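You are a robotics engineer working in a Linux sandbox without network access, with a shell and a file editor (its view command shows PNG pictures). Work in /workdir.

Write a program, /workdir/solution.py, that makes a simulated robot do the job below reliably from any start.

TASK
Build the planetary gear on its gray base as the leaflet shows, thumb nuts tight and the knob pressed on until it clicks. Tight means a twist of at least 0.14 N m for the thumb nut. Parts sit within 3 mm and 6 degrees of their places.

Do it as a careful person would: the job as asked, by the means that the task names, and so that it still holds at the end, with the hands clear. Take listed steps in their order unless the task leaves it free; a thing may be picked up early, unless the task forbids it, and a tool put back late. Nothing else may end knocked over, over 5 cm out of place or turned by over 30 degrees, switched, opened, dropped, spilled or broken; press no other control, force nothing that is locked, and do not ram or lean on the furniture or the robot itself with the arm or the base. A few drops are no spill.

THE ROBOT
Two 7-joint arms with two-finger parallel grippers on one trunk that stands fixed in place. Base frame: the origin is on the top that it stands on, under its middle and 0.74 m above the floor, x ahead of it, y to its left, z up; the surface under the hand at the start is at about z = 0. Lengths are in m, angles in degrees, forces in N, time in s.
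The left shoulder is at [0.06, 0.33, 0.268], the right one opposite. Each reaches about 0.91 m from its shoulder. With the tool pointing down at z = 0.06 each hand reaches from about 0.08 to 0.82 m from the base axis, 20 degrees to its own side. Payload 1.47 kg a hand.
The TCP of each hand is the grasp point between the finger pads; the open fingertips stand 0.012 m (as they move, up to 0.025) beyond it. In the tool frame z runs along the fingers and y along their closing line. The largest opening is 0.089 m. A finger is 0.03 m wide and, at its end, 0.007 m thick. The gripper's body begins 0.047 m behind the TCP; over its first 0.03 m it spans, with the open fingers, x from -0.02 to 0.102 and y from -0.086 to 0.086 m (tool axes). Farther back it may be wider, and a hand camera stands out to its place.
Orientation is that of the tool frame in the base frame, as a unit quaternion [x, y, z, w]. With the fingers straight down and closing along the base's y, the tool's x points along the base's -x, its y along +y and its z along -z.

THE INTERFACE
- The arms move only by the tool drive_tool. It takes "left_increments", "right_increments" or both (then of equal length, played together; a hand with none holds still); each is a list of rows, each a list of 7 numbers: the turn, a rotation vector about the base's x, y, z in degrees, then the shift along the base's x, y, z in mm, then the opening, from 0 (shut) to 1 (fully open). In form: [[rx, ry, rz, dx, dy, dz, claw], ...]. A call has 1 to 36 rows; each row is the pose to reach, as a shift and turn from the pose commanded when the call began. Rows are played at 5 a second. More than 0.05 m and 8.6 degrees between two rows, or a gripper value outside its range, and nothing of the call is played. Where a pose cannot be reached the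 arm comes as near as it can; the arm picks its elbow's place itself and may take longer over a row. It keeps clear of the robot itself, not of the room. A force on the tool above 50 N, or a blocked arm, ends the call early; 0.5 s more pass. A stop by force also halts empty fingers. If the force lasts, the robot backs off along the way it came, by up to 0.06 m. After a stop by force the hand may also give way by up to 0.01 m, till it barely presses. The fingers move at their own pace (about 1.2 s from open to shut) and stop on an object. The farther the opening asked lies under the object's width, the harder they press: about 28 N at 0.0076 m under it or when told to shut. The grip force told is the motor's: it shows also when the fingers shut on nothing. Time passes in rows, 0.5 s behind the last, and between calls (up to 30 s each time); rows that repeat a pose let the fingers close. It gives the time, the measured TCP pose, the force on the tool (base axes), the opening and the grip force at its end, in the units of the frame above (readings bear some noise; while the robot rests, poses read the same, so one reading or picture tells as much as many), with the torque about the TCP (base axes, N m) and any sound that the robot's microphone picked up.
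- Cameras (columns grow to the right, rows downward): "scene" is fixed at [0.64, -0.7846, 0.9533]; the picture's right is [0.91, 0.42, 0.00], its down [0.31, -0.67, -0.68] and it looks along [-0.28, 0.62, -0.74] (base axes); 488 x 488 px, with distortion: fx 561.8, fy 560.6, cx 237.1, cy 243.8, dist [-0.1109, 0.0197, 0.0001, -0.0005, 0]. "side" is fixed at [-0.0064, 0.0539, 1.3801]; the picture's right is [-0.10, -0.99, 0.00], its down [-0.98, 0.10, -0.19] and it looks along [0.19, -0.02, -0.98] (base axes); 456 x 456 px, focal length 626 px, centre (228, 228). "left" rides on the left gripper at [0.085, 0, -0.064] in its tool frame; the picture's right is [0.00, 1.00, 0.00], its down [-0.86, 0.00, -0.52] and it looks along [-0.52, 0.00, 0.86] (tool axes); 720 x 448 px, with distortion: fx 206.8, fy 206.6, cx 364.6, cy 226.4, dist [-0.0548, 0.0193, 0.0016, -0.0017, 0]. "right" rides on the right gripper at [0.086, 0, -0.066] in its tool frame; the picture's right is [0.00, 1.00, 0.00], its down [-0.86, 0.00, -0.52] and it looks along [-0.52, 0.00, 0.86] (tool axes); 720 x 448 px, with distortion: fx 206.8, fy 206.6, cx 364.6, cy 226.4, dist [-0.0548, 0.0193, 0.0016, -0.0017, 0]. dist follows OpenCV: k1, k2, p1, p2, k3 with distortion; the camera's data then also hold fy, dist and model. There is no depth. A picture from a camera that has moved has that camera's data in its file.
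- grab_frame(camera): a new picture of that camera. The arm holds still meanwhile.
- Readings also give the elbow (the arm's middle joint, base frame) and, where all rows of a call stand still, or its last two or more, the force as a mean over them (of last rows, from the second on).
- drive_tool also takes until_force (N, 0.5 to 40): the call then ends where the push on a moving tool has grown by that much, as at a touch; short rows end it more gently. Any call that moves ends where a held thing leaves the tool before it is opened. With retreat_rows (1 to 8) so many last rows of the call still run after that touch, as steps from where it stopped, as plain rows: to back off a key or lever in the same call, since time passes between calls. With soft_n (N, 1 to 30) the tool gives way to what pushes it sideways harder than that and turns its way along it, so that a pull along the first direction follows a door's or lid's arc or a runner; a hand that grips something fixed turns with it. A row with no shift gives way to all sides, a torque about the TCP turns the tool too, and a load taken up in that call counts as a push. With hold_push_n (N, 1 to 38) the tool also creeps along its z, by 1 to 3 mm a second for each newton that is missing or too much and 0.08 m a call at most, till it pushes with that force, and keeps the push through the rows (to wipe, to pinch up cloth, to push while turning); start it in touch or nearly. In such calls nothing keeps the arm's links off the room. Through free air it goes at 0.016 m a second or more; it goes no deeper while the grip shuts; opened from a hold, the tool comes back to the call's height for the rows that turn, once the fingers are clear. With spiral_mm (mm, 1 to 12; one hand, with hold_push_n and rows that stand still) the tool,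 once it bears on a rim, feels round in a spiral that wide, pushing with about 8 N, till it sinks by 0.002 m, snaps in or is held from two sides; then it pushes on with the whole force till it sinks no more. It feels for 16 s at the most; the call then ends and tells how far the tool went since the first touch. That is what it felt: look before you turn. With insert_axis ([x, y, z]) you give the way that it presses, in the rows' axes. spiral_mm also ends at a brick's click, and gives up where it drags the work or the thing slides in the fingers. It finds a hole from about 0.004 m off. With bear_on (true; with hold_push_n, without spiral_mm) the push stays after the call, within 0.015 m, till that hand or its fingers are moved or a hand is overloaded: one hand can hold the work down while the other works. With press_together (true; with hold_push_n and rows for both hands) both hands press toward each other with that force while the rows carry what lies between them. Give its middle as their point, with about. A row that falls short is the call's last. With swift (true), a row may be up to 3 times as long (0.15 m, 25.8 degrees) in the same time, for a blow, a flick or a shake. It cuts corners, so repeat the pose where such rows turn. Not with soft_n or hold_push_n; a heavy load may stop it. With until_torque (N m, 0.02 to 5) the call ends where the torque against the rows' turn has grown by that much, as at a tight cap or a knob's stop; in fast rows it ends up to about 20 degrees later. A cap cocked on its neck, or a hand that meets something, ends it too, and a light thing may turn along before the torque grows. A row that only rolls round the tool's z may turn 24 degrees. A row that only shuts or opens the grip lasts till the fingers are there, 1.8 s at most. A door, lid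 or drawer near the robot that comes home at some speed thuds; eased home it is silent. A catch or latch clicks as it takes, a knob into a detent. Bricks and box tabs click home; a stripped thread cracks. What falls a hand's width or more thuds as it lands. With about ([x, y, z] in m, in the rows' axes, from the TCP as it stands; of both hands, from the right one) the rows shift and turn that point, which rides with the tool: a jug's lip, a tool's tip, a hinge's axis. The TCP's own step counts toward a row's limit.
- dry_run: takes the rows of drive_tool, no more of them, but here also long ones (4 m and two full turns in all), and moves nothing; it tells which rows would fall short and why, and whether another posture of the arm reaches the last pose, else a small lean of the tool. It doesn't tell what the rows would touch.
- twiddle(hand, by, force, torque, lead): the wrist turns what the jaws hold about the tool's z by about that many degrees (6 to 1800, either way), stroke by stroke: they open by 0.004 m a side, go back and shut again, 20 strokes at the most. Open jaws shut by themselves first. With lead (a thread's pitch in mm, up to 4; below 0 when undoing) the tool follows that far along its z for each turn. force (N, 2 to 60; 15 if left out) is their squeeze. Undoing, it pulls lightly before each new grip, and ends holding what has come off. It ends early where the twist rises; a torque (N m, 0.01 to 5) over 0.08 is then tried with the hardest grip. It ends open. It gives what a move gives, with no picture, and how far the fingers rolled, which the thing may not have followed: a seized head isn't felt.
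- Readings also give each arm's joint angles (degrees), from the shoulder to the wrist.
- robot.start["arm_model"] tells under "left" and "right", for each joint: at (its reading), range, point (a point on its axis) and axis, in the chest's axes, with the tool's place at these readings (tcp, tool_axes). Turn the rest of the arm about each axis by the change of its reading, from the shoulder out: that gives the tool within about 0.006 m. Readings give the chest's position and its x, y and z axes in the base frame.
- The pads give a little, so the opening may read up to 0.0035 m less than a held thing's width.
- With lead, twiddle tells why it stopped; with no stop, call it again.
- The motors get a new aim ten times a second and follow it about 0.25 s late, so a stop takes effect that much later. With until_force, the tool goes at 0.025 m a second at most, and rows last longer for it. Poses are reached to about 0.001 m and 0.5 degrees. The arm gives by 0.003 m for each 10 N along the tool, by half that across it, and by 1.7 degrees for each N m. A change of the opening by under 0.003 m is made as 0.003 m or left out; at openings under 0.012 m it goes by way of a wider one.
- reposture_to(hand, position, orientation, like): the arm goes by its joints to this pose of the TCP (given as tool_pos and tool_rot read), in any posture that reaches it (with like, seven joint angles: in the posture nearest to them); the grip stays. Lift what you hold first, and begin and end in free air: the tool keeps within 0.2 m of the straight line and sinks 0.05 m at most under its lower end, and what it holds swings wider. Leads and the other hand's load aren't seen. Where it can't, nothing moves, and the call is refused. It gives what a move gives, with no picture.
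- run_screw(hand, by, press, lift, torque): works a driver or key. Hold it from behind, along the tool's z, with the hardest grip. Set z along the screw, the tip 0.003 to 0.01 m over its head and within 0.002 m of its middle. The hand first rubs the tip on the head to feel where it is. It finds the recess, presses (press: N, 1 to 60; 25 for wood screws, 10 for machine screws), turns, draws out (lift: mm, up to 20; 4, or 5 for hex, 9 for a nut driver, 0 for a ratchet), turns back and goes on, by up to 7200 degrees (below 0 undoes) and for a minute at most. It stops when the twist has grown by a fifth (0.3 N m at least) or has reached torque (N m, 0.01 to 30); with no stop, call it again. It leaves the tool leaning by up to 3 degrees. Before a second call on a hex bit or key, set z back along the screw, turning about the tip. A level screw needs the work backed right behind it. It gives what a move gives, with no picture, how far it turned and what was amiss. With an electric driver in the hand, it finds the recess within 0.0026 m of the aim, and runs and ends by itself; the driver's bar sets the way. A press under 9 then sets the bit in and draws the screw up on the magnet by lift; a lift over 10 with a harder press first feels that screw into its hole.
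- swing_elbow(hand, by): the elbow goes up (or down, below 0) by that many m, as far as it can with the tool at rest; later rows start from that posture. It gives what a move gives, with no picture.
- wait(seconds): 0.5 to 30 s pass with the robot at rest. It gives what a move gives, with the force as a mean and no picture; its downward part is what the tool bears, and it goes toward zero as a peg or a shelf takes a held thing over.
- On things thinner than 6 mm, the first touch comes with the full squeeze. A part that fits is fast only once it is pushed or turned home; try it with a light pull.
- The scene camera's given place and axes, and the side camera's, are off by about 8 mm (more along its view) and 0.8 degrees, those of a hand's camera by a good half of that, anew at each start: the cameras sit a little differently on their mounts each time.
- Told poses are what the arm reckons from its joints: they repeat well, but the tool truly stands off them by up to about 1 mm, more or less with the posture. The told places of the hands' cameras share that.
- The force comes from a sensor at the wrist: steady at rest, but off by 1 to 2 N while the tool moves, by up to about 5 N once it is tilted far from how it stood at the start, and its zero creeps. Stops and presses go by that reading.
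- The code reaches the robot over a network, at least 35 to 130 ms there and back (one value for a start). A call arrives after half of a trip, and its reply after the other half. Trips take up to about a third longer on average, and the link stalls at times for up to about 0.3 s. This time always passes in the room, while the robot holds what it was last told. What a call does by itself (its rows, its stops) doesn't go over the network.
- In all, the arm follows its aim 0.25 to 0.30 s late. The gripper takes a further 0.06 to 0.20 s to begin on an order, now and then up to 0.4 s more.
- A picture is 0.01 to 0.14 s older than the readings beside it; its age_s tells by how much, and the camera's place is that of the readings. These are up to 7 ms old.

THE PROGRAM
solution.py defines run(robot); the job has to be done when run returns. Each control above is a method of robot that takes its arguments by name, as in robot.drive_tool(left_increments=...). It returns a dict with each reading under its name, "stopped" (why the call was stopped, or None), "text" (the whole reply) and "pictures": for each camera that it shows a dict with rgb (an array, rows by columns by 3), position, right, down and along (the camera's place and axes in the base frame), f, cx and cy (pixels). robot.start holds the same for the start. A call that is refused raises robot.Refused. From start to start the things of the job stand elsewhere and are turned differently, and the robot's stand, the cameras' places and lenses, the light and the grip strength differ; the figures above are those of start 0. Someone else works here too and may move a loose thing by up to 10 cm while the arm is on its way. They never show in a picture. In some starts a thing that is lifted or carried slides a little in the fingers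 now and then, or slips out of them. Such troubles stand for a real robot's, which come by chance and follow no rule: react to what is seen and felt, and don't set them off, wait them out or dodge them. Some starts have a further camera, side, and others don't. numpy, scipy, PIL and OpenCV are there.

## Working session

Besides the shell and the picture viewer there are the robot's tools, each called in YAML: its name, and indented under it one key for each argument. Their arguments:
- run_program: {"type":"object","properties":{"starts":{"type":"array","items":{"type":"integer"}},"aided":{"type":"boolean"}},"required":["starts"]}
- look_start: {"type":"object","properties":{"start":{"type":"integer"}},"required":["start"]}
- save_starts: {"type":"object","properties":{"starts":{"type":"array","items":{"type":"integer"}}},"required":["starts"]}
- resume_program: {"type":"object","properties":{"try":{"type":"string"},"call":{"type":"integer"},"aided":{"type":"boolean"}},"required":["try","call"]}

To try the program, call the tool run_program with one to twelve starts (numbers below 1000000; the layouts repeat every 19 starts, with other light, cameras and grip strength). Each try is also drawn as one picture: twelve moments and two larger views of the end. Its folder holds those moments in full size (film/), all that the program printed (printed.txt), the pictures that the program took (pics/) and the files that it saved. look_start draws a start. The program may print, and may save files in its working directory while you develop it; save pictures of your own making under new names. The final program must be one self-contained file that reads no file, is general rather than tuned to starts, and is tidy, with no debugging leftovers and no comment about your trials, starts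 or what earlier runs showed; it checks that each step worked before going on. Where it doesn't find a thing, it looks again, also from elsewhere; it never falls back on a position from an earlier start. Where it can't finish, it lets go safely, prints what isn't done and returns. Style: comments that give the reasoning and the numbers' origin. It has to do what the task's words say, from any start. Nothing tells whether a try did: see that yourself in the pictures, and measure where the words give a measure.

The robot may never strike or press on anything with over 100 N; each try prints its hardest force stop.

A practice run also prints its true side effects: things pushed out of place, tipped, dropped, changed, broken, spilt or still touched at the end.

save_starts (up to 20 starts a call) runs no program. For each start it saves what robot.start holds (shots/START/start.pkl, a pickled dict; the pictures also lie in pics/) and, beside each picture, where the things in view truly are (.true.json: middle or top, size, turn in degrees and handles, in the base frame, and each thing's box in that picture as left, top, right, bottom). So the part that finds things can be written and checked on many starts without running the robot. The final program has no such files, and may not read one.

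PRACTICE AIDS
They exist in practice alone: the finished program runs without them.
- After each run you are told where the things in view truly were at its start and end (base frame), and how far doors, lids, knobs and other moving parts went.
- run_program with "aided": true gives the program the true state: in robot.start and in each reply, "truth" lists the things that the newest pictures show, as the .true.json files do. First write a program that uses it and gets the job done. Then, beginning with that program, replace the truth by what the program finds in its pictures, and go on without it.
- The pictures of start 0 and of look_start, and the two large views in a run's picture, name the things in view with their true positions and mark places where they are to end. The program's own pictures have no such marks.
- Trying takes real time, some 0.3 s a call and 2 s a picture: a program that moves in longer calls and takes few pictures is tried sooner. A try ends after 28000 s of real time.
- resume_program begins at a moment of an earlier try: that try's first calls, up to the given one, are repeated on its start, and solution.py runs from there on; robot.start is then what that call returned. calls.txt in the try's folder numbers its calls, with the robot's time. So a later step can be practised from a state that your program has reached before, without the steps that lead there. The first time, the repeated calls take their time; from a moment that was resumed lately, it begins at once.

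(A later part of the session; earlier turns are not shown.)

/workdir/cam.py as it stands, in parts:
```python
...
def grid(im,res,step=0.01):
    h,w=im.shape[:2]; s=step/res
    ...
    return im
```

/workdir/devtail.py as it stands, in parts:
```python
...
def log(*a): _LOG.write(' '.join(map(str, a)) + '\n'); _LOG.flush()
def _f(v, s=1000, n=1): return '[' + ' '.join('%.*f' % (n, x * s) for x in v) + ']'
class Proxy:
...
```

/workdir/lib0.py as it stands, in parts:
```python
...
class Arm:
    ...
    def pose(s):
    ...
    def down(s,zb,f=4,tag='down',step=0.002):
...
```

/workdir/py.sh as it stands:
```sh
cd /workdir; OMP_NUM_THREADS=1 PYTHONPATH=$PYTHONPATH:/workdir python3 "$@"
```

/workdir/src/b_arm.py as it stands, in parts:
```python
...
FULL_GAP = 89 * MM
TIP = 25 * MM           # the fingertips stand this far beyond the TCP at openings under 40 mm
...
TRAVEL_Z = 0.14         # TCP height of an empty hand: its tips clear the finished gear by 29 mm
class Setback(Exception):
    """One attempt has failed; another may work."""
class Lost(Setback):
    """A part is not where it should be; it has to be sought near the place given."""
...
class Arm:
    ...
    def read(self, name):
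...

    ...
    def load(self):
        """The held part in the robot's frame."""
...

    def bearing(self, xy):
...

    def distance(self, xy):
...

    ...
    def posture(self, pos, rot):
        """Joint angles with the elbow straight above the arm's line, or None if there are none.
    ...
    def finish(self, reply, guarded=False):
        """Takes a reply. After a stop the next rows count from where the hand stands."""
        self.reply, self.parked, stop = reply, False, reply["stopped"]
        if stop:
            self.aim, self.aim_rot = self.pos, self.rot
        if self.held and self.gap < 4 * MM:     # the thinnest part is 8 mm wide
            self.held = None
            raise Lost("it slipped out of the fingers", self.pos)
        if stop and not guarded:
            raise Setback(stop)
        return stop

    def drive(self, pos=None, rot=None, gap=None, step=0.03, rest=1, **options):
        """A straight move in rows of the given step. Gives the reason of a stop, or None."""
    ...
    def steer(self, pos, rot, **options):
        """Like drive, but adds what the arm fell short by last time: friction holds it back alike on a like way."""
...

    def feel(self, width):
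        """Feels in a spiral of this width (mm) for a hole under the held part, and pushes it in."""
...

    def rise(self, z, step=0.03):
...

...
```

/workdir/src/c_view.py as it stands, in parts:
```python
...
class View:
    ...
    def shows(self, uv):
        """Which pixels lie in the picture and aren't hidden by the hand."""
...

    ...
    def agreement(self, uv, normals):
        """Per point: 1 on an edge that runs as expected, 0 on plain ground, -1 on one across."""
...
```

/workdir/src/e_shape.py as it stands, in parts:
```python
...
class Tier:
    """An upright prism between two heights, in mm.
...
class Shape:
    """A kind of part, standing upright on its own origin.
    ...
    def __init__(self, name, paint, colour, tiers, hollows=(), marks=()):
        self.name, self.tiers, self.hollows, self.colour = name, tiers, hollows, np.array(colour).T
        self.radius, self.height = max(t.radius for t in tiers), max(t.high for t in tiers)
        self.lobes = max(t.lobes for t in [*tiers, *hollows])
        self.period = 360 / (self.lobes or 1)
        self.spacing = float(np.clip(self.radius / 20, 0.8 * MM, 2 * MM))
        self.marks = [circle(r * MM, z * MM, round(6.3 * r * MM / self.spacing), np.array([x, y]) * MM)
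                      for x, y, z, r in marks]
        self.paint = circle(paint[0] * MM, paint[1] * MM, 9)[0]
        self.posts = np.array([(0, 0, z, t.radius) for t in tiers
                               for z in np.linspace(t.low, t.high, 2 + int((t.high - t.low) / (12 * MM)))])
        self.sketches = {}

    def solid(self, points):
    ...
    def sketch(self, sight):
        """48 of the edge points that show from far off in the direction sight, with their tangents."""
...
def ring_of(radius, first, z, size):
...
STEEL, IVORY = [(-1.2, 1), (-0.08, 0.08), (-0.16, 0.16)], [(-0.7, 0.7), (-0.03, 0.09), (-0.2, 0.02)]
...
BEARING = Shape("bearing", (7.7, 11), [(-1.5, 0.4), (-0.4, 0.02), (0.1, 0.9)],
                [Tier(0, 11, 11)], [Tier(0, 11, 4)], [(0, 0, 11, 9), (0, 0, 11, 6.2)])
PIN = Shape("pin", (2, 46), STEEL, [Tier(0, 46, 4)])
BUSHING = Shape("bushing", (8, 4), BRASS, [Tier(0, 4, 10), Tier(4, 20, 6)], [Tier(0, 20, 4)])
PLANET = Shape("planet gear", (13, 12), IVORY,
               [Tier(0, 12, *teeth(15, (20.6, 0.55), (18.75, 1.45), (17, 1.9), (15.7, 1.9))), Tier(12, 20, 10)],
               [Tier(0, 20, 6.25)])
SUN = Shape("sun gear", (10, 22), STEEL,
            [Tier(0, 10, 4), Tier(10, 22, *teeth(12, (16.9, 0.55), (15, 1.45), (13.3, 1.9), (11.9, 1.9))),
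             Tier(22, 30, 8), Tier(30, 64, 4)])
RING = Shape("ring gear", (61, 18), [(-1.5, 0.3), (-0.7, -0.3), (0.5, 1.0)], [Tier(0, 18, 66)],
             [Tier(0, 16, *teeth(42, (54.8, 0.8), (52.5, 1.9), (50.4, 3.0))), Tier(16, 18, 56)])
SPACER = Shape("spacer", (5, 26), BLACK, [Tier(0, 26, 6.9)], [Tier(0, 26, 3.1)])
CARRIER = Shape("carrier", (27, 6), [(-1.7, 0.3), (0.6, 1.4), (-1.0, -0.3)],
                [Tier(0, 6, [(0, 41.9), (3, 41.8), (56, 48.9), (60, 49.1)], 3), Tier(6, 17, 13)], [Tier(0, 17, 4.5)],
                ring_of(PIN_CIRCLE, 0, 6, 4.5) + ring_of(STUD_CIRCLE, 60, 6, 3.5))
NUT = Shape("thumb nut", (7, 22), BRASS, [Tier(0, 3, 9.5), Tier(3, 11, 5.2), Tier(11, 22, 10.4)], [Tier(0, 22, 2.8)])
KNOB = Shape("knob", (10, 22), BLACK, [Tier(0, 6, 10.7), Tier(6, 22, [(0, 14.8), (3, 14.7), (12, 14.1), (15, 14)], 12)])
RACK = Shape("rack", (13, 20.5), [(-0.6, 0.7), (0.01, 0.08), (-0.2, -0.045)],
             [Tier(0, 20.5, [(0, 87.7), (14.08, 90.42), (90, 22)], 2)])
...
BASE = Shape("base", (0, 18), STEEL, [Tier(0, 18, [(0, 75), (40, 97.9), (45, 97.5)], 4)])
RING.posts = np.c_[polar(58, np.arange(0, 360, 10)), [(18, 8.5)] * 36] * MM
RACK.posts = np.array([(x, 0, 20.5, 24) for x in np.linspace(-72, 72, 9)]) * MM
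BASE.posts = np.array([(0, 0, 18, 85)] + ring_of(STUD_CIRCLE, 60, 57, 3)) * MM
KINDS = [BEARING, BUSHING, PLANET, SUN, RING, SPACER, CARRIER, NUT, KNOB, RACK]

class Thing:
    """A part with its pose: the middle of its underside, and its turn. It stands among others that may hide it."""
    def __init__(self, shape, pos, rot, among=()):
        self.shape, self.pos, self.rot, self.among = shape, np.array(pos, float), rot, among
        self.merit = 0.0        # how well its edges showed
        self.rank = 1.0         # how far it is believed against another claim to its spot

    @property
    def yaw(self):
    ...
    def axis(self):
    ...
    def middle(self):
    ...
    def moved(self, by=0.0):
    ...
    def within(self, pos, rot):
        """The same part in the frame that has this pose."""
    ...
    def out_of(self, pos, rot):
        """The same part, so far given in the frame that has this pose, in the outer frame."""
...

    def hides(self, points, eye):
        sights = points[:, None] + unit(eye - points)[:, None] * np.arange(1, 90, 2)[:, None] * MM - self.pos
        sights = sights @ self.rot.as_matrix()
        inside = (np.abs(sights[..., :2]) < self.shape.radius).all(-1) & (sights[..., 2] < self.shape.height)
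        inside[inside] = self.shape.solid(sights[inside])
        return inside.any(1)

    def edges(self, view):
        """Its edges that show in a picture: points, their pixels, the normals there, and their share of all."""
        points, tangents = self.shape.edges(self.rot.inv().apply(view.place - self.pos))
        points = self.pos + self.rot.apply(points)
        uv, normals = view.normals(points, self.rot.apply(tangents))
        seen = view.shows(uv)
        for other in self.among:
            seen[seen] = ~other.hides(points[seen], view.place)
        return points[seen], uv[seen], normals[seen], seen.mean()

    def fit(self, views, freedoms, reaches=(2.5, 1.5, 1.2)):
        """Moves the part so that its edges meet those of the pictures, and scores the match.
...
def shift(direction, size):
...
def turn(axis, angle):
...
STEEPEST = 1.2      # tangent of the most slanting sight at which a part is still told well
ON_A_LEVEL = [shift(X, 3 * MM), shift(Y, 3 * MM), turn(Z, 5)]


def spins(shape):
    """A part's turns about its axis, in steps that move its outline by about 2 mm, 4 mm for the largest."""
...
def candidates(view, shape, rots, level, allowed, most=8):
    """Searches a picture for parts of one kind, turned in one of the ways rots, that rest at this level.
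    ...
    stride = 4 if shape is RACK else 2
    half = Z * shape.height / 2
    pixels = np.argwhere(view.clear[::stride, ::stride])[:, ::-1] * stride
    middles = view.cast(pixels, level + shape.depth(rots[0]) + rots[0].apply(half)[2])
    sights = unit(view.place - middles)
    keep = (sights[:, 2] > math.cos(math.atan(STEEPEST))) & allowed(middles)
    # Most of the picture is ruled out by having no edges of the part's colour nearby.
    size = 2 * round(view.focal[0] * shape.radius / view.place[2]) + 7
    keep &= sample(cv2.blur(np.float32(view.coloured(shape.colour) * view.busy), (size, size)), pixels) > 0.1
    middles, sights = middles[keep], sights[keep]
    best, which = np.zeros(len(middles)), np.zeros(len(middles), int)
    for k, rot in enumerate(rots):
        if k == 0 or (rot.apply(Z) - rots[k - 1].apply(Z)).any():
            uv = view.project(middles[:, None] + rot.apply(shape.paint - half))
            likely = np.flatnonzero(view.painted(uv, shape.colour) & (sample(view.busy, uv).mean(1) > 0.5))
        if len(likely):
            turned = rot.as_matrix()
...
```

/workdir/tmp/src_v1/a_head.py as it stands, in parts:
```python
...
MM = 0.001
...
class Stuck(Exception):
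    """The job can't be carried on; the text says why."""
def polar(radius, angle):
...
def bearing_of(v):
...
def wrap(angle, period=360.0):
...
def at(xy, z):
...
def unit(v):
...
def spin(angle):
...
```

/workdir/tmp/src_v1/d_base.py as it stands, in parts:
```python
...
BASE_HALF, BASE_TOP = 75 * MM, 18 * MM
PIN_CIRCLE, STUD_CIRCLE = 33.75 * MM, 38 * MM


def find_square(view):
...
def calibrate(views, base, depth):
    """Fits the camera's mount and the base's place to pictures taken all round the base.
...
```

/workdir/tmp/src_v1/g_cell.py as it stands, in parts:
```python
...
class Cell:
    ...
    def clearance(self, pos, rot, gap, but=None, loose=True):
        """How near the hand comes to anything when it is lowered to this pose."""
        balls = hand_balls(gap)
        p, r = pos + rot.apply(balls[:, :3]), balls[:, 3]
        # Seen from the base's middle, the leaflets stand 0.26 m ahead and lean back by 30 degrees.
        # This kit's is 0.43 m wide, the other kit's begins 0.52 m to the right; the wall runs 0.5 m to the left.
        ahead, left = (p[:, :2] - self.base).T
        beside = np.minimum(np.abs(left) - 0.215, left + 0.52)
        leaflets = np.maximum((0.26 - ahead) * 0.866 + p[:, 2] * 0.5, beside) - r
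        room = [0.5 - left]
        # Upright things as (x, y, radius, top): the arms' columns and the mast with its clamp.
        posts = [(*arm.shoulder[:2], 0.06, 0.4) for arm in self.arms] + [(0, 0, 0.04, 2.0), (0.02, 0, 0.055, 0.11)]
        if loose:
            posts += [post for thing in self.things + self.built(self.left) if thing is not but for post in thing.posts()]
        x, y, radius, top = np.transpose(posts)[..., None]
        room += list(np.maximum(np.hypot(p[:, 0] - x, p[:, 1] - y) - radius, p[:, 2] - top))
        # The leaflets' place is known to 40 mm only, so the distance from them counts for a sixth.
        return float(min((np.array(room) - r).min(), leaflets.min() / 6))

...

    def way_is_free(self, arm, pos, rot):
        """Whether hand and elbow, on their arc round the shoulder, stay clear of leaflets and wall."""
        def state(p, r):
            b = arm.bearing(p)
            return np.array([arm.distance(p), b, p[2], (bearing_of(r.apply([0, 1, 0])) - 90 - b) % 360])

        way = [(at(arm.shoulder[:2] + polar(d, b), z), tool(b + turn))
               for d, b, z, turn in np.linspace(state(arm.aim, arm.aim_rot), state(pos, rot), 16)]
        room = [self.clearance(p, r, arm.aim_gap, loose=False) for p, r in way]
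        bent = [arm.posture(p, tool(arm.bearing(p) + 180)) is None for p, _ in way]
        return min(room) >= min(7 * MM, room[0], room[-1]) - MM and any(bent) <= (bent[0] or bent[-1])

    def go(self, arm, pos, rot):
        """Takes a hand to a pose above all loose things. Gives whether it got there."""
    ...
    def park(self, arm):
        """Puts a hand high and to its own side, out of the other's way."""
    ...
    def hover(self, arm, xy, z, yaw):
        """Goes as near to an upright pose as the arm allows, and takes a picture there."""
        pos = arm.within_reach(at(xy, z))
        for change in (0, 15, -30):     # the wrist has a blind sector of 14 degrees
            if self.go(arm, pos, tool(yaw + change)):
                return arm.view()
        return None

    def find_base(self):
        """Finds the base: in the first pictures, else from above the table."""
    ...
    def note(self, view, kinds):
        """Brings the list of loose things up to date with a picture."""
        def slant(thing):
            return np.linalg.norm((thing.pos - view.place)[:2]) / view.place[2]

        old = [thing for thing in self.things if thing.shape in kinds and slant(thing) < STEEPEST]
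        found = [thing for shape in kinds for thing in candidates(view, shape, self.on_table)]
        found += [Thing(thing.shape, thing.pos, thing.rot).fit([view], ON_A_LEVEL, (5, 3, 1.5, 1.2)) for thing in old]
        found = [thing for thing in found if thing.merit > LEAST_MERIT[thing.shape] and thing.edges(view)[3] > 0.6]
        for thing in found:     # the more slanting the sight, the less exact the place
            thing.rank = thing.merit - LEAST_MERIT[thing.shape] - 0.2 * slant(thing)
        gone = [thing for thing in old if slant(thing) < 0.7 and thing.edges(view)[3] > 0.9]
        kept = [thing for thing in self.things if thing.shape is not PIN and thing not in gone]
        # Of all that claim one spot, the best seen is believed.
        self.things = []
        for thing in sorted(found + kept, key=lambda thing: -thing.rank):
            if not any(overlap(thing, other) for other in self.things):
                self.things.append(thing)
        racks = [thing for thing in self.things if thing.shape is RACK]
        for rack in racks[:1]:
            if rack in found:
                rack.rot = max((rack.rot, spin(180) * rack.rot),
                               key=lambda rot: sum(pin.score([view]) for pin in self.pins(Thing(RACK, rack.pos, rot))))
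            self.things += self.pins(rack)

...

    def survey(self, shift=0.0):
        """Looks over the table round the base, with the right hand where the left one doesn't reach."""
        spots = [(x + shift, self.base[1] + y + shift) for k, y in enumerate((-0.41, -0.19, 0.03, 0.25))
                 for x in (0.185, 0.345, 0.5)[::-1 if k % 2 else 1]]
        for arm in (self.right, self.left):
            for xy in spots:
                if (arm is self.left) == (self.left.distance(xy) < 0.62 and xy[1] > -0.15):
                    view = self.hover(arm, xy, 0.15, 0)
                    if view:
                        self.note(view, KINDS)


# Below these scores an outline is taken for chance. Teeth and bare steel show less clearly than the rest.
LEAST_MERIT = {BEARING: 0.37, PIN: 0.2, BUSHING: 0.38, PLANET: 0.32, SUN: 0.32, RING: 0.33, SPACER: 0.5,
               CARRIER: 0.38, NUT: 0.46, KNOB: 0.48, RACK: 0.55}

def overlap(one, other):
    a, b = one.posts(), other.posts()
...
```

```bash
cd /workdir; python3 - <<'E'
p='src/b_arm.py'; s=open(p).read()
s=s.replace('''        if self.held and self.gap < 4 * MM:     # the thinnest part is 8 mm wide''','''        if self.held and (self.gap < 4 * MM or "left the tool" in str(stop)):     # the thinnest part is 8 mm wide''')
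open(p,'w').write(s)

p='src/e_shape.py'; s=open(p).read()
s=s.replace('''BASE.posts = np.array([(0, 0, 18, 85)] + ring_of(STUD_CIRCLE, 60, 57, 3)) * MM
''','''BASE.posts = np.array([(0, 0, 18, 85)]) * MM
''')
s=s.replace('''RING.posts =''','''STUD = Shape("stud", (2, 39), STEEL, [Tier(0, 39, 2.9)])
RING.posts =''')
s=s.replace('''        self.sketches = {}
''','''        grid = np.mgrid[-1:1:14j, -1:1:14j, 0.05:0.95:8j].reshape(3, -1).T * [self.radius, self.radius, self.height]
        self.flesh = grid[self.solid(grid)]     # points spread through it
        self.sketches = {}
''')
s=s.replace('''    def hides(self''','''    def clashes(self, other):
        """Whether it takes up much of the same room as another."""
        return any(b.shape.solid(b.rot.inv().apply(a.pos + a.rot.apply(a.shape.flesh) - b.pos)).mean() > 0.3
                   for a, b in ((self, other), (other, self)))

    def hides(self''')
s=s.replace('''        for other in self.among:
            seen[seen] = ~other.hides(points[seen], view.place)
''','''        for other in self.among:
            if np.linalg.norm(other.pos - self.pos) < other.shape.radius + self.shape.radius + 60 * MM:
                seen[seen] = ~other.hides(points[seen], view.place)
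''')
s=s.replace('''ON_A_LEVEL = [shift(X, 3 * MM), shift(Y, 3 * MM), turn(Z, 5)]
''','''ON_A_LEVEL = [shift(X, 3 * MM), shift(Y, 3 * MM), turn(Z, 5)]
ANYHOW = [shift(axis, 3 * MM) for axis in (X, Y, Z)] + [turn(axis, 8) for axis in (X, Y, Z)]
''')
s+='''

def tilted(shape, tilt):
    """All turns of a part whose axis is tilted so far, in steps that move its outline by about 3 mm."""
    count = max(1, round(math.sin(math.radians(tilt)) * math.pi * max(shape.height, 2 * min(shape.radius, 20 * MM)) / (3 * MM)))
    return [Rotation.from_euler("ZY", [360 * k / count, tilt], degrees=True) * rot for k in range(count) for rot in spins(shape)]


def triangulate(thing, seer, views):
    """Slides a part along one view's line of sight to where the others agree best."""
    sight = seer.place - thing.middle
    shifts = np.outer(np.arange(-30, 31, 2) * MM, sight / sight[2])
    scores = np.zeros(len(shifts))
    for view in views:
        key = np.round(thing.rot.inv().apply(unit(view.place - thing.middle)) * 4)
        points, tangents = thing.shape.sketch(tuple(key)) @ thing.rot.as_matrix().T
        uv, normals = view.normals(thing.pos + shifts[:, None] + points, tangents)
        scores += (view.agreement(uv, normals) * view.shows(uv)).mean(1) / len(views)
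    scores[thing.pos[2] + shifts[:, 2] - thing.shape.depth(thing.rot) < -4 * MM] = -1
    thing.pos, thing.merit = thing.pos + shifts[scores.argmax()], scores.max()
    return thing
'''
open(p,'w').write(s)

p='src/g_cell.py'; s=open(p).read()
old=s[s.index("        # Upright things as"):s.index("    def way_is_free")]
new='''        # Upright things as (x, y, radius, top): the table, the arms' columns and the mast with its clamp.
        posts = [(0, 0, 9, 0), *[(*arm.shoulder[:2], 0.06, 0.4) for arm in self.arms], (0, 0, 0.04, 2), (0.02, 0, 0.055, 0.11)]
        if loose:
            posts += [post for thing in self.things + self.built(self.left) if thing is not but for post in thing.posts()]
        x, y, radius, top = np.transpose(posts)[..., None]
        # Heights are known best, so room above a thing counts eightfold; the leaflets' place is
        # known to 40 mm only, so the distance from them counts for a sixth.
        room = np.maximum(np.hypot(p[:, 0] - x, p[:, 1] - y) - radius - r, 8 * (p[:, 2] - top - r))
        return float(min(room.min(), (0.5 - left - r).min(), leaflets.min() / 6))

    def built(self, arm):
        """The base with its studs and all that is built on it, where this arm reckons them to be."""
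        studs = [Thing(STUD, at(xy, BASE_TOP), spin(0)) for xy in STUDS]
        return [arm.base] + [thing.out_of(arm.base.pos, arm.base.rot) for thing in studs + self.seated]

'''
s=s.replace(old,new).replace("        room = [0.5 - left]\n","")
s=s.replace('''            if self.go(arm, pos, tool(yaw + change)):
''','''            rot = tool(yaw + change)
            if (self.base is None or self.clearance(pos, rot, arm.aim_gap, loose=False) > 0) and self.go(arm, pos, rot):
''')
old=s[s.index("        old = [thing for thing in self.things if"):s.index("        found = [thing for thing in found if thing.merit")]
new='''        old = [thing for thing in self.things if thing.shape in kinds and thing.stands and slant(thing) < STEEPEST]
        found = [thing.fit([view], ON_A_LEVEL, (6, 4, 1.5, 1.2) if shape is RACK else (3, 2, 1.5, 1.2))
                 for shape in kinds for thing in candidates(view, shape, spins(shape), 0.0, self.on_table)]
        found += [Thing(thing.shape, thing.pos, thing.rot).fit([view], ON_A_LEVEL, (5, 3, 1.5, 1.2)) for thing in old]
'''
s=s.replace(old,new)
s=s.replace("        kept = [thing for thing in self.things if thing.shape is not PIN and thing not in gone]","        kept = [thing for thing in self.things if thing.hole is None and thing not in gone]")
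s=s.replace("            if not any(overlap(thing, other) for other in self.things):","            if thing.rank == SURE or not any(overlap(thing, other) for other in self.things if other.pos[2] < 10 * MM or other.shape is thing.shape):")
old=s[s.index("    def survey(self"):s.index("# Below these scores")]
new='''    def spots(self, shift=0.0):
        """Places that cover the table round the base, each with the arm that looks there."""
        places = [(x + shift, self.base[1] + y + shift) for k, y in enumerate((-0.41, -0.19, 0.03, 0.25))
                  for x in (0.185, 0.345, 0.5)[::-1 if k % 2 else 1]]
        return sorted(places, key=lambda xy: self.looker(xy) is self.left)

    def looker(self, xy):
        return self.left if self.left.distance(xy) < 0.62 and xy[1] > -0.15 else self.right

    def survey(self, shift=0.0):
        for xy in self.spots(shift):
            view = self.hover(self.looker(xy), xy, 0.15, 0)
            if view:
                self.note(view, KINDS)

    def look_round(self, xy):
        """Pictures of a place from four sides, and the arm that took them."""
        arm = self.looker(xy)
        views = [self.hover(arm, xy, TRAVEL_Z, arm.bearing(xy) + turn) for turn in (45, 135, 225, 315)]
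        return arm, [view for view in views if view]

    def search(self, shape, xy, arm, views, guesses=()):
        """Seeks a part that may lie anyhow near a place. Gives it or None. guesses are further poses to try."""
        known = self.things + self.built(arm)
        lying, flips = LYING.get(shape), 90 if shape in EITHER_WAY else 180
        on_table = [(0.0, tilt) for tilt in ((0, lying, 180) if lying else (0,)) if tilt <= flips]
        on_others = [(level, tilt) for level in (18 * MM, 45 * MM)
                     for tilt in (np.arange(0, flips + 1, 22.5) if lying else (0, 12, 24))]
        found = []
        for rests in (on_table, on_others):
            rough = [triangulate(thing, view, views) for view in views for level, tilt in rests
                     for thing in candidates(view, shape, tilted(shape, tilt), level,
                                             lambda places: np.linalg.norm(places[:, :2] - xy, axis=1) < 0.14, 6)]
            rough = [thing for thing in rough if not any(thing.clashes(other) for other in known)]
            for thing in [*guesses, *sorted(rough, key=lambda thing: -thing.merit)[:12]]:
                thing.among = known
                thing.fit(views, ANYHOW, (4, 3, 2, 1.5, 1.2))
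                if thing in guesses or not any(thing.clashes(other) for other in known):
                    found.append(thing)
            best, guesses = max(found, key=lambda thing: thing.merit, default=None), ()
            if best and best.merit > LEAST_MERIT[shape] + 0.1:
                break
        return best


'''
s=s.replace(old,new)
s=s.replace('''def overlap(''','''SURE = 1.0
# The tilt of a part's axis when it lies on its side, from its sizes; the ring and the carrier can't.
LYING = {BEARING: 90, PIN: 90, BUSHING: 104, PLANET: 90, SUN: 107, SPACER: 90, NUT: 86, KNOB: 90}
EITHER_WAY = (BEARING, PIN, SPACER)     # both ends of these are alike


def overlap(''')
open(p,'w').write(s)
p='src/e_shape.py'; s=open(p).read()
s=s.replace('''against another claim to its spot
''','''against another claim to its spot
        self.hole = None        # for a pin in the rack, which hole it is in
''')
open(p,'w').write(s)
p='src/d_base.py'; s=open(p).read()
s=s.replace('''PIN_CIRCLE, STUD_CIRCLE = 33.75 * MM, 38 * MM
''','''PIN_CIRCLE, STUD_CIRCLE = 33.75 * MM, 38 * MM
MIDDLE, PIN_HOLES, STUDS = np.zeros((1, 2)), polar(PIN_CIRCLE, [0, 120, 240]), polar(STUD_CIRCLE, [60, 180, 300])
''')
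open(p,'w').write(s)
E
cat > src/h_job.py <<'E'


# ---------------------------------------------------------------------------------------------
# Taking parts and setting them down
# ---------------------------------------------------------------------------------------------

Handling = namedtuple("Handling", "tip width entry release seat")
# In mm: how high the fingertips hold a part and how wide it is there; then the heights of its
# underside where it first meets the gear, where the fingers let go, and where it belongs.
# Parts are held as deep as the gear leaves room for, so that a slide doesn't lose them at once.
HANDLING = {shape: Handling(*np.array(sizes) * MM) for shape, sizes in {
    BEARING: (5.5, 22, 18, 13.3, 11.5), PIN: (17, 8, 18, 6, 6), BUSHING: (6, 12, 52, 18, 18),
    PLANET: (13.5, 20, 52, 22, 22), SUN: (32, 8, 24, 12, 12), RING: (7, 17, 34, 27.5, 18),
    SPACER: (3, 14, 57, 35, 18), CARRIER: (8, 26, 76, 44, 44), NUT: (14, 21, 56.3, 56.3, 50),
    KNOB: (13, 29.3, 76, 66, 64)}.items()}
CARRY_Z = 0.16      # TCP height with a part: even the sun, slid to the fingertips, then clears the studs
PAD_ENDS = np.array([[-15 * MM, 0, TIP], [15 * MM, 0, TIP]])


def leans_for(thing):
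    """The leans of the hand with which a part may be taken, in groups from the best to the worst."""
    if thing.axis[2] > 0.75:
        return (0,), (15, -15), (30, -30)
    # The hand can lean from -40 to 55 degrees on the table, so one grip can turn a part by a quarter.
    return ((55, 45), (0, 20)) if thing.axis[2] > -0.75 else ((-30,), (0,))


def opening_for(thing):
    return (HANDLING[thing.shape].width if thing.axis[2] > 0.75 else 2 * thing.shape.radius) + 14 * MM


def grips(thing, lean):
    """The ways to take a part with the hand leaning so, each as the part's pose in the tool frame."""
    shape, side = thing.shape, -np.sign(lean)
    if thing.axis[2] > 0.75:
        # A leaning pad holds near its lower corner, so that the corner needs no room below the hold.
        hold = np.array([side * 11 * MM, 0, TIP])
        z = HANDLING[shape].tip + 4 * MM * abs(math.sin(math.radians(lean)))
        if shape is RING:   # by its wall, at a gap: the inner pad then rests evenly on two teeth
            ways = [(polar(57.5 * MM, a), a + quarter) for a in np.arange(42) * shape.period for quarter in (-90, 90)]
        else:
            ways = [((0, 0), yaw) for yaw in range(0, 360, 15)]
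        part = Thing(shape, (0, 0, 0), spin(0))
        return [part.within(at(xy, z) - tool(yaw, lean).apply(hold), tool(yaw, lean)) for xy, yaw in ways]
    # A fallen part is taken from its top end, with the pad's lower corner at 4/5 of its length:
    # the other corner then stays off the table when it is stood up.
    if thing.axis[2] > -0.75:
        yaws, hold = bearing_of(thing.axis) + np.array([0, 180] if lean < 30 else [0]), np.array([side * 15 * MM, 0, TIP])
    else:
        yaws, hold = range(0, 360, 15), Z * TIP
    point = thing.pos + thing.axis * 0.8 * shape.height
    ways = []
    for lowest in {max(thing.pos[2] - shape.depth(thing.rot) + 1.5 * MM, point[2] - deep, 1.5 * MM) for deep in (12 * MM, 3 * MM)}:
        for rot in (tool(yaw, lean) for yaw in yaws):
            ways.append((-lowest, thing.within(at(point - rot.apply(hold), lowest - rot.apply(PAD_ENDS)[:, 2].min()), rot)))
    return [way for _, way in sorted(ways, key=lambda way: -way[0])]


def tool_for(held, pos, rot):
    """The pose of the tool that puts a held part at this pose."""
    turned = rot * held.rot.inv()
    return pos - turned.apply(held.pos), turned


class Porter(Cell):
    """Takes loose parts, carries them and sets them down."""

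    def __init__(self, robot):
        super().__init__(robot)
        self.tries = 0      # failed attempts at the present step

    def best(self, arm, ways, gap, but=None):
        """Of several (held part, its pos, its rot), the one with the most room for the hand, or None.

        Among equally roomy ones the wrist stays mid-range; after a setback another one is favoured.
        """
        rated = []
        for way in ways:
            pos, rot = tool_for(*way)
            off = wrap(bearing_of(rot.apply(Y)) - 90 - arm.bearing(pos) - 180 - (0, 70, -70, 130, -130)[self.tries % 5])
            rated.append((min(self.clearance(pos, rot, gap, but), 8 * MM) - abs(off) * 0.015 * MM, pos, rot, way))
        for merit, pos, rot, way in sorted(rated, key=lambda entry: -round(entry[0], 6)):
            if merit > -5 * MM and all(arm.posture(at(pos, z), spin(a) * rot) is not None
                                       for z, a in ((pos[2], -5), (CARRY_Z, 5))):
                return way
        return None

    def way_to_take(self, arm, thing, lean, near=None):
        """The best way to take a part with this lean, or None; with near, one close to that pose of the tool."""
        ends = [thing]
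        if thing.shape in EITHER_WAY and thing.axis[2] < 0.3:
            ends.append(Thing(thing.shape, thing.pos + thing.axis * thing.shape.height, thing.rot * tool(0)))
        ways = [(held, end.pos, end.rot) for end in ends for held in grips(end, lean)]
        if near:
            poses = [tool_for(*way) for way in ways]
            ways = [way for way, (pos, rot) in zip(ways, poses)
                    if np.linalg.norm((pos - near[0])[:2]) < 25 * MM and (rot * near[1].inv()).magnitude() < 0.3]
        return self.best(arm, ways, opening_for(thing), thing)

    def approach(self, thing):
        """Brings a hand over a loose part, the left one if it will do. Gives the arm, its lean and the way to take it."""
        for leans in leans_for(thing):
            for arm in self.arms:
                for lean in leans:
                    way = self.way_to_take(arm, thing, lean)
                    if way and self.go(arm, at(tool_for(*way)[0], TRAVEL_Z), tool_for(*way)[1]):
                        return arm, lean, way
        self.things.remove(thing)
        raise Setback("no hand can get at it")

    def known(self, shape, near=None):
        """The loose part of a kind that is surest, or the one at a place."""
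        things = [thing for thing in self.things if thing.shape is shape]
        if near is not None:
            things = [thing for thing in things if np.linalg.norm((thing.pos - near)[:2]) < 12 * MM]
        return max(things, key=lambda thing: thing.rank, default=None)

    def take(self, thing):
        """Picks up a loose part. Gives the arm that holds it."""
        shape = thing.shape
        arm, lean, way = self.approach(thing)
        if thing.stands or thing.hole is not None:
            # Things may have been moved meanwhile, so the part and its neighbours are looked for anew.
            self.note(arm.view(), KINDS)
            thing = self.known(shape, thing.pos)
            way = thing and self.way_to_take(arm, thing, lean, tool_for(*way))
            if not way:
                raise Setback("things no longer stand where they were seen")
        # A last look with the fingertips 15 mm above the part.
        held, opening = way[0], opening_for(thing)
        pos, rot = tool_for(*way)
        above = thing.posts()[:, 3].max() + 15 * MM - (pos + rot.apply(PAD_ENDS))[:, 2].min()
        arm.drive(pos + Z * above, rot, opening, step=0.015, rest=2)
        seen = Thing(shape, way[1], way[2], thing.among).fit([arm.view()], ON_A_LEVEL)
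        if seen.merit < 0.6 * LEAST_MERIT[shape] or np.linalg.norm(seen.middle - thing.middle) > 4 * MM:
            self.things.remove(thing)
            raise Lost("it is no longer where it was seen", thing.pos)
        pos, rot = tool_for(held, seen.pos, seen.rot)
        arm.steer(pos, rot, step=0.005, until_force=5)
        if np.linalg.norm(arm.pos - pos) > 3.5 * MM:
            raise Setback("the fingers didn't get down beside it")
        arm.drive(gap=0.0)
        self.things.remove(thing)
        if abs(arm.gap - HANDLING[shape].width) > 2.5 * MM if thing.stands else arm.gap < 4 * MM:
            arm.drive(gap=opening)
            raise Lost("the fingers didn't close on it", thing.pos)
        if thing.hole is not None:
            self.racked.remove(thing.hole)
        # The pads have centred it between them; along them it is where it stood.
        arm.held = seen.within(arm.pos, arm.rot)
        arm.held.pos[1] = held.pos[1]
        # Slowly at first, as it may stand in a hole or between others.
        arm.rise(arm.aim[2] + 20 * MM, step=0.005)
        arm.rise(CARRY_Z, step=0.02)
        return arm

    def inspect(self, arm):
        """Looks whether the held part has slid up or down in the fingers, and where it now is."""
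        view, thing = arm.view(), arm.load
        thing.among = self.built(arm)[1:]
        x, y, z = arm.rot.as_matrix().T
        if thing.shape is RING:     # held at its rim, it also turns in the fingers
            freedoms = [shift(x, 2 * MM), shift(y, 0.5 * MM), shift(Z, 2 * MM), turn(Z, 3), turn(x, 1), turn(y, 3)]
        else:
            freedoms = [shift(x, 0.2 * MM), shift(y, 0.2 * MM), shift(Z, 2 * MM), turn(Z, 0.5)]
        depth = thing.shape.height - HANDLING[thing.shape].tip
        same = thing.moved().fit([view], freedoms, (4, 3, 2, 1.5, 1.2) if thing.shape is RING else (2, 1.5, 1.2))
        slid = max((thing.moved(-Z * s).fit([view], freedoms) for s in np.arange(-8 * MM, depth, 3 * MM)),
                   key=lambda other: other.merit)
        self.seen = same, slid
        if slid.merit > same.merit + 0.1 and abs(slid.pos[2] - thing.pos[2]) > 2.5 * MM:
            arm.held = slid.within(arm.pos, arm.rot)
        elif thing.shape is RING:
            arm.held = same.within(arm.pos, arm.rot)

    def bring(self, arm, pos, rots):
        """Carries the held part to above a place, in the turn that leaves the hand most room. Gives that turn, or None."""
        way = self.best(arm, [(arm.held, pos, rot) for rot in rots], arm.gap + 7 * MM)
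        return way[2] if way and self.go(arm, at(tool_for(*way)[0], CARRY_Z), tool_for(*way)[1]) else None

    def lower(self, arm, pos, rot, **options):
        """Steers the held part to a pose. Gives the reason of a stop, or None."""
        return arm.steer(*tool_for(arm.held, pos, rot), **options)

    def let_go(self, arm):
        """Opens the fingers a little and draws them up, clear of the part."""
        arm.held = None
        arm.drive(gap=arm.gap + 7 * MM)
        arm.rise(arm.aim[2] + 45 * MM, step=0.01)

    def set_down(self, arm):
        """Puts the held part on free table where the left hand can take it well: upright, else on its side."""
        held, shape = arm.held, arm.held.shape
        lean = math.degrees(math.atan2(held.axis[0], -held.axis[2]))
        # A squat part that is let go at up to 25 degrees comes to stand by itself.
        upright = -65 < lean < 80
        lean = float(np.clip(lean if upright else lean - math.copysign(90, lean), -40, 55))
        rots = [tool(yaw, lean) * held.rot for yaw in range(0, 360, 30)]
        z = max(shape.depth(rots[0]), MM - tool(0, lean).apply(PAD_ENDS - held.pos)[:, 2].min())
        posts = np.concatenate([thing.posts() for thing in self.things + self.built(arm)])
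        places = [np.array([x, y]) for x in np.arange(0.2, 0.5, 0.02) for y in np.arange(-0.14, self.base[1] + 0.3, 0.02)]
        room = [(np.linalg.norm(posts[:, :2] - xy, axis=1) - posts[:, 2]).min() for xy in places]
        for k in np.argsort(room)[::-1]:
            pos = at(places[k], z)
            if room[k] < shape.radius + 10 * MM:
                break
            if not 0.3 < self.left.distance(pos) < 0.58:
                continue
            if upright:
                handy = rots if self.way_to_take(self.left, Thing(shape, at(pos, 0.0), spin(0)), 0) else []
            else:
                handy = [rot for rot in rots if self.way_to_take(self.left, Thing(shape, pos, rot), 55)]
            rot = self.bring(arm, pos, handy)
            if rot is not None:
                self.lower(arm, pos + Z * 30 * MM, rot, step=0.02)
                self.lower(arm, pos - Z * 12 * MM, rot, step=0.002, until_force=2)
                thing = arm.load
                self.let_go(arm)
                return thing
        raise Stuck("there is no free place to set a part down")
E
cat > src/i_build.py <<'E'


# ---------------------------------------------------------------------------------------------
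# Building
# ---------------------------------------------------------------------------------------------

LEAFLET = [(shape, xy) for shape, places in (
    (BEARING, MIDDLE), (PIN, PIN_HOLES), (BUSHING, PIN_HOLES), (PLANET, PIN_HOLES), (SUN, MIDDLE), (RING, MIDDLE),
    (SPACER, STUDS), (CARRIER, MIDDLE), (NUT, STUDS), (KNOB, MIDDLE)) for xy in places]


class Builder(Porter):
    """Builds the parts in, one after the other."""

    def phase(self, shape):
        """The turn on the base at which a part's teeth or holes fit, or None for a round part."""
        planets = [thing.yaw for thing in self.seated if thing.shape is PLANET]
        mean = np.angle(np.exp(15j * np.radians(planets)).sum(), deg=True) / 15
        return {PLANET: mean, SUN: -mean * 15 / 12, RING: mean * 15 / 42, CARRIER: 0.0}.get(shape)

    def seat(self, arm, shape, xy):
        """A part in its place, where this arm reckons that to be."""
        thing = Thing(shape, at(xy, HANDLING[shape].seat), spin(self.phase(shape) or 0)).out_of(arm.base.pos, arm.base.rot)
        thing.among = self.built(arm)
        return thing

    def set_in(self, arm, seat):
        """Lowers the held part onto its place, feeling for it where it catches. Gives whether it went in."""
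        def is_in():
            return arm.load.pos[2] < how.release + 1.2 * MM

        shape, how, place = seat.shape, HANDLING[seat.shape], seat.pos
        keyed = self.phase(shape) is not None
        rot = self.bring(arm, at(place, how.release), [seat.rot * spin(a) for a in np.arange(0, 359, shape.period if keyed else 15)])
        if rot is None:
            return False
        self.lower(arm, at(place, how.entry + 30 * MM), rot, step=0.02)
        self.inspect(arm)
        self.lower(arm, at(place, how.entry + 3 * MM), rot, step=0.005, until_force=4)
        x, y = (unit(at(arm.rot.apply(axis), 0.0)) for axis in (X, Y))
        # The spiral finds a single hole. The ring and the carrier have to be right in their turn
        # as well, so they are lifted and tried a little to each side instead.
        if shape in (RING, CARRIER):
            offsets = [(0, 0, 0), (0, 0, 0), (1, 0, 0), (-1, 0, 0), (0, 0, 1), (0, 0, -1), (0, 1, 0), (0, -1, 0),
                       (2, 0, 0), (-2, 0, 0), (0, 0, 2), (0, 0, -2)]
        else:
            offsets = [(0, 0, 0), (0, 0, 1), (0, 0, -1)]
        beyond = 6 * MM if shape is NUT else MM if how.release == how.seat else 0
        for k, (along, across, twist) in enumerate(offsets):
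            aside = place + (along * x + across * y) * (0.6 if shape is CARRIER else 1.1) * MM
            turned = spin(keyed * twist * math.degrees(0.6 * MM / shape.radius)) * rot
            if k:
                z = arm.load.pos[2]
                arm.rise(arm.aim[2] + 3 * MM, step=0.003)
                self.lower(arm, at(aside, z + 2 * MM), turned)
            self.lower(arm, at(aside, how.release - beyond), turned, step=0.002, until_force=4 if shape is NUT else 8)
            if not is_in():
                self.inspect(arm)
            if not is_in() and shape not in (RING, CARRIER):
                arm.feel(2 + k)
                self.inspect(arm)
            if is_in():
                return True
        arm.rise(arm.aim[2] + how.entry - arm.load.pos[2] + 5 * MM, step=0.005)
        arm.rise(CARRY_Z)
        return False

    def tighten(self, arm, place):
        """Runs a nut down its stud and proves its twist."""
        arm.held, rolled = None, 0.0
        for _ in range(6):
            reply = self.robot.twiddle(hand=arm.side, by=1800, lead=1, torque=0.28, force=15)
            arm.finish(reply, guarded=True)
            arm.aim, arm.aim_rot, arm.aim_gap = arm.pos, arm.rot, arm.gap
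            rolled += reply["fingers rolled"]
            z = max(56.3 - rolled / 360, 50) * MM + HANDLING[NUT].tip + TIP
            arm.drive(at(place, z), tool(arm.yaw))
            arm.drive(gap=0.0)
            if abs(arm.gap - HANDLING[NUT].width) > 2.5 * MM:
                raise Lost("it came off its stud", place)
            if reply["stopped"] or rolled > 2000:
                arm.drive(rot=spin(-3) * arm.aim_rot)
                if arm.read("ft_torque")[2] > 0.17:
                    return
        raise Stuck("a thumb nut doesn't get tight")

    def press(self, arm):
        for force in (22, 30, 38):
            arm.drive(arm.aim - Z * 10 * MM, step=0.002, until_force=force)
            if "snap" in str(arm.reply.get("heard")):
                return
        raise Stuck("the knob doesn't click")

    def on_the_way(self, seat):
        """A part in its place, and at each height above it where it may have caught."""
        how = HANDLING[seat.shape]
        return [seat.moved(Z * z) for z in np.arange(0, how.entry - how.seat + 3 * MM, 3 * MM)]

    def check(self, arm, seat):
        """Looks whether the part just let go sits in its place. Gives it, or None."""
        view = arm.view()
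        freedoms = [shift(Z, 2 * MM), turn(Z, 3), shift(X, 0.1 * MM), shift(Y, 0.1 * MM)]
        fits = [thing.fit([view], freedoms) for thing in self.on_the_way(seat)]
        best = max(fits, key=lambda thing: thing.merit + 0.05 * self.sits(thing, seat))
        self.seen = fits[0], best
        return best if self.sits(best, seat) and best.merit > 0.6 * LEAST_MERIT[seat.shape] else None

    @staticmethod
    def sits(thing, seat):
        return np.linalg.norm(thing.middle - seat.middle) < 2.5 * MM and thing.axis[2] > math.cos(math.radians(5))

    def recover(self, shape, xy, places):
        """Seeks a missing part near each of the places in turn. Gives it if it sits in its seat, else enters it as loose."""
        for place in places:
            arm, views = self.look_round(place)
            if len(views) < 2:
                continue
            seat = self.seat(arm, shape, xy)
            near = np.linalg.norm(place - seat.pos[:2]) < 0.14
            thing = self.search(shape, place, arm, views, self.on_the_way(seat) if near else ())
            self.seen = thing, thing
            if thing and thing.merit > 0.8 * LEAST_MERIT[shape]:
                if self.sits(thing, seat):
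                    return thing.within(arm.base.pos, arm.base.rot)
                if thing.axis[2] > 0.98 and thing.pos[2] < 3 * MM:
                    thing.pos, thing.rot = at(thing.middle, 0.0), spin(thing.yaw)
                self.things.append(thing)
                return None
        return None

    def attempt(self, shape, xy):
        """One attempt at a step. Gives the part, in the base's frame, if it is then built in."""
        if not self.known(shape):
            self.survey(0.03 * (self.tries % 3 - 1))
        if not self.known(shape):
            return self.recover(shape, xy, [self.base, *np.array(self.spots())])
        arm = self.take(self.known(shape))
        seat = self.seat(arm, shape, xy)
        # The long parts leave a leaning hand room above the gear; the others need an upright one.
        handy = shape in (PIN, SUN) or arm.held.axis[2] < -0.99
        if not (handy and self.set_in(arm, seat)):
            thing = self.set_down(arm)
            if thing.axis[2] < 0.99:
                return self.recover(shape, xy, [thing.middle[:2]])
            self.things.append(Thing(shape, at(thing.pos, 0.0), spin(thing.yaw)))
            return None
        seat.rot = spin(arm.load.yaw)
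        if shape is NUT:
            self.tighten(arm, seat.pos)
        if shape is KNOB:
            self.press(arm)
        self.let_go(arm)
        thing = self.check(arm, seat)
        if thing:
            return thing.within(arm.base.pos, arm.base.rot)
        raise Lost("it doesn't seem to sit in its place", seat.pos)

    def clear_hands(self):
        for arm in self.arms:
            if arm.held:
                arm.rise(CARRY_Z, step=0.01)
                self.things.append(self.set_down(arm))
            elif not arm.parked:
                arm.rise(TRAVEL_Z)
                arm.drive(gap=FULL_GAP)

    def build_in(self, shape, xy):
        trouble = None
        for self.tries in range(10):
            try:
                if trouble:
                    self.clear_hands()
                if isinstance(trouble, Lost):
                    thing = self.recover(shape, xy, [trouble.place])
                else:
                    thing = self.attempt(shape, xy)
                trouble = None
                if thing:
                    self.seated.append(Thing(shape, at(xy, HANDLING[shape].seat), spin(thing.yaw)))
                    return
            except Setback as why:
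                print(f"The {shape.name}: {why}.")
                trouble = why
        raise Stuck(f"the {shape.name} could not be built in")

    def prepare(self):
        guess = self.find_base()
        for arm in self.arms:
            if not self.calibrate(arm, guess):
                raise Stuck(f"the {arm.side} camera could not be calibrated")
            self.base, guess = self.left.base.pos[:2], (*arm.base.pos[:2], arm.base.yaw)
        self.survey()


def run(robot):
    builder = Builder(robot)
    try:
        builder.prepare()
        for shape, xy in LEAFLET:
            builder.build_in(shape, xy)
        print("The planetary gear is built.")
    except (Stuck, Setback) as why:
        print(f"Stopped: {why}. Not done:", ", ".join(shape.name for shape, _ in LEAFLET[len(builder.seated):]))
    builder.clear_hands()
    for arm in builder.arms:
        builder.park(arm)
E
cat > tmp/devrun.py <<'E'
import builtins, traceback, pickle, time
def print(*a): log('##', *a); _P.append(' '.join(map(str, a))[:90])
_P = []
_TN = {'bearing':'ball bearing','pin':'planet pin','bushing':'flanged bushing','planet gear':'planet gear','spacer':'tall spacer','sun gear':'sun gear','ring gear':'ring gear','carrier':'carrier plate','thumb nut':'thumb nut','knob':'hand knob'}
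def _true(robot, thing):
    T = [t for t in (robot.truth or []) if t['name'] == _TN[thing.shape.name]]
    if not T: return ''
    t = min(T, key=lambda t: np.linalg.norm(t['centre'] - thing.middle))
    return 'TRUE %s yaw %.0f tilt %.0f' % (_f(np.array(t['centre']) - thing.middle), wrap(t['yaw'] - thing.yaw, thing.shape.period) if thing.shape.lobes else 0, t['tilt'])
def _wrap(name, after):
    f = getattr(Builder, name)
    def g(self, *a):
        pre = a[0].load if name == 'inspect' else None; t0 = time.process_time()
        r = f(self, *a); self.dt = time.process_time() - t0; after(self, r, pre, *a); return r
    setattr(Builder, name, g)
_wrap('inspect', lambda s, r, pre, arm: log('#H', pre.shape.name[:4], 'pic', s.robot.pics, *['%s m%.2f' % (_f(t.pos - pre.pos), t.merit) for t in s.seen], 'took', _f(arm.load.pos - pre.pos), _true(s.robot, pre)))
_wrap('check', lambda s, r, pre, arm, seat: log('#C', seat.shape.name[:4], 'pic', s.robot.pics, *['%s m%.2f' % (_f(t.pos - seat.pos), t.merit) for t in s.seen], 'ok' if r else 'NOT', _true(s.robot, seat)))
def _srch(s, r, pre, shape, xy, arm, views, *g):
    log('#S', shape.name[:4], 'pic', s.robot.pics, 'at', _f(xy, 1000, 0), '%d views %.0fs' % (len(views), s.dt), r and '%s tilt %.0f m%.2f %s' % (_f(r.middle), math.degrees(math.acos(np.clip(r.axis[2], -1, 1))), r.merit, _true(s.robot, r)))
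    pickle.dump(dict(shape=shape.name, xy=xy, n=len(views), pic=s.robot.pics, mount=arm.mount, side=arm.side, truth=s.robot.truth, base=(arm.base.pos, arm.base.yaw), gap=arm.gap,
        things=[(t.shape.name, t.pos, t.rot.as_quat()) for t in s.things], seated=[(t.shape.name, t.pos, t.rot.as_quat()) for t in s.seated]), open('search%03d.pkl' % s.robot.pics, 'wb'))
_wrap('search', _srch)
_take = Builder.take
def _tk(self, thing):
    log('#F', thing.shape.name, ' '.join('%s%s%.0f' % (t.shape.name[:3], _f(t.pos[:2], 1000, 0), t.merit * 100) for t in [thing] + [t for t in self.things if t is not thing and (t.shape is thing.shape or not self.seated)]))
    return _take(self, thing)
Builder.take = _tk
_run = run
def run(robot):
    robot = Proxy(robot)
    try: _run(robot)
    except Exception: log(traceback.format_exc()); _P.append(traceback.format_exc()[-150:])
    builtins.print('\n'.join(_P[-6:]))
E
sh mk.sh tmp/devrun.py
sed -i 's/    t0=time.time(); P=.*//; s/^    o+=.\\n    plans.*//' tmp/t11.py; time sh py.sh tmp/t11.py
```

```text
_start2 12s  bear:46 bush:72,50,43 plan:59,60,45 sun :45 ring: spac:78,65,54 carr:70 thum:67,59,59 knob:61 rack:64 pin:0!,0!,0!
_start4 12s  bear:80 bush:67,55,48 plan:62,54,42 sun :49 ring: spac:77,66,61 carr:60 thum:66,66,59 knob:61 rack:58 pin:0!,0!,0!
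_start6 10s  bear:72 bush:78,66,73 plan:59,58,56 sun :62 ring: spac:66,73,71 carr:66 thum:71,64,65 knob:70 rack:61 pin:0!,0!,0!
_start9 12s  bear:53 bush:81,56,50 plan:58,58,53 sun :45 ring: spac:78,67,65 carr:62 thum:64,67,68 knob:69 rack:62 pin:0!,0!,0!
start20 11s  bear:75 bush:74,73,54 plan:63,61,49 sun :57 ring: spac:78,66,61 carr:67 thum:65,58,62 knob:78 rack:59 pin:0!,0!,0!
start22 13s  bear:58 bush:67,53,54 plan:58,53,45 sun :54 ring: spac:79,58,61 carr:59 thum:70,69,65 knob:74 rack:63 pin:0!,0!,0!
start24 12s  bear:76 bush:65,55 plan:60,53,53 sun :34 ring: spac:80,65,69 carr:59 thum:70,64,68,57 knob:63 rack:58 pin:0,0,0
start25 11s  bear:66 bush:79,68,72 plan:64,58,55 sun :60 ring: spac:85,70,77 carr:70 thum:69,61,66 knob:74 rack:60 pin:0!,0!,0!
start26 11s  bear:55 bush:56,53,58 plan:57,50,53 sun :53 ring: spac:79,72,78 carr:64 thum:70,66,56 knob:73 rack: pin:
start27 10s  bear:81 bush:73,72,53 plan:62,64,42 sun :50 ring: spac:78,65,73 carr:63 thum:70,68,57 knob:69 rack:65 pin:0!,0!,0!
start30 11s  bear:46 bush:66,48,43 plan:52,53,51 sun :45 ring: spac:75,61,55 carr:63 thum:70,64,62 knob:65 rack:65 pin:0!,0!,0!
start37 11s  bear:57 bush:67,68,55 plan:55,55,41 sun :51 ring: spac:78,73,66 carr:59 thum:69,69,65 knob:72 rack:64 pin:0!,0!,0!
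real	1m9.868s
user	2m9.666s
sys	0m6.016s
```

```bash
cd /workdir; sed -i 's/(size, size)), pixels) > 0.1$/(size, size)), pixels) > 0.02/' src/e_shape.py; time sh py.sh tmp/t11.py
```

```text
_start2 15s  bear:46 bush:72,50,43 plan:59,60,45 sun :45 ring: spac:78,65,54 carr:70 thum:67,59,59 knob:61 rack:64 pin:0!,0!,0!
_start4 13s  bear:80 bush:67,55,48 plan:62,54,42 sun :49 ring: spac:77,66,61 carr:60 thum:66,66,59 knob:61 rack:58 pin:0!,0!,0!
_start6 13s  bear:72 bush:78,66,73 plan:59,58,56 sun :62 ring: spac:66,73,71 carr:66 thum:71,64,65 knob:70 rack:61 pin:0!,0!,0!
_start9 13s  bear:53 bush:81,56,50 plan:58,58,53 sun :45 ring: spac:78,67,65 carr:62 thum:64,67,68 knob:69 rack:62 pin:0!,0!,0!
start20 12s  bear:75 bush:74,73,54 plan:63,61,49 sun :57 ring: spac:78,66,61 carr:67 thum:65,58,62 knob:78 rack:59 pin:0!,0!,0!
start22 14s  bear:58 bush:67,53,54 plan:58,53,45 sun :54 ring: spac:79,58,61 carr:59 thum:70,69,65 knob:74 rack:63 pin:0!,0!,0!
start24 13s  bear:76 bush:65,55 plan:60,53,53 sun :34 ring: spac:80,65,69 carr:59 thum:70,64,68,57 knob:63 rack:58 pin:0,0,0
start25 13s  bear:66 bush:79,68,72 plan:64,58,55 sun :60 ring: spac:85,70,77 carr:70 thum:69,61,66 knob:74 rack:60 pin:0!,0!,0!
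start26 12s  bear:55 bush:56,53,58 plan:57,50,53 sun :53 ring: spac:79,72,78 carr:64 thum:70,66,56 knob:73 rack: pin:
start27 11s  bear:81 bush:73,72,53 plan:62,64,42 sun :50 ring: spac:78,65,73 carr:63 thum:70,68,57 knob:69 rack:65 pin:0!,0!,0!
start30 13s  bear:46 bush:66,48,43 plan:52,53,51 sun :45 ring: spac:75,61,55 carr:63 thum:70,64,62 knob:65 rack:65 pin:0!,0!,0!
start37 12s  bear:57 bush:67,68,55 plan:55,55,41 sun :51 ring: spac:78,73,66 carr:59 thum:69,69,65 knob:72 rack:63 pin:0!,0!,0!
real	1m19.858s
user	2m26.699s
sys	0m6.244s
```

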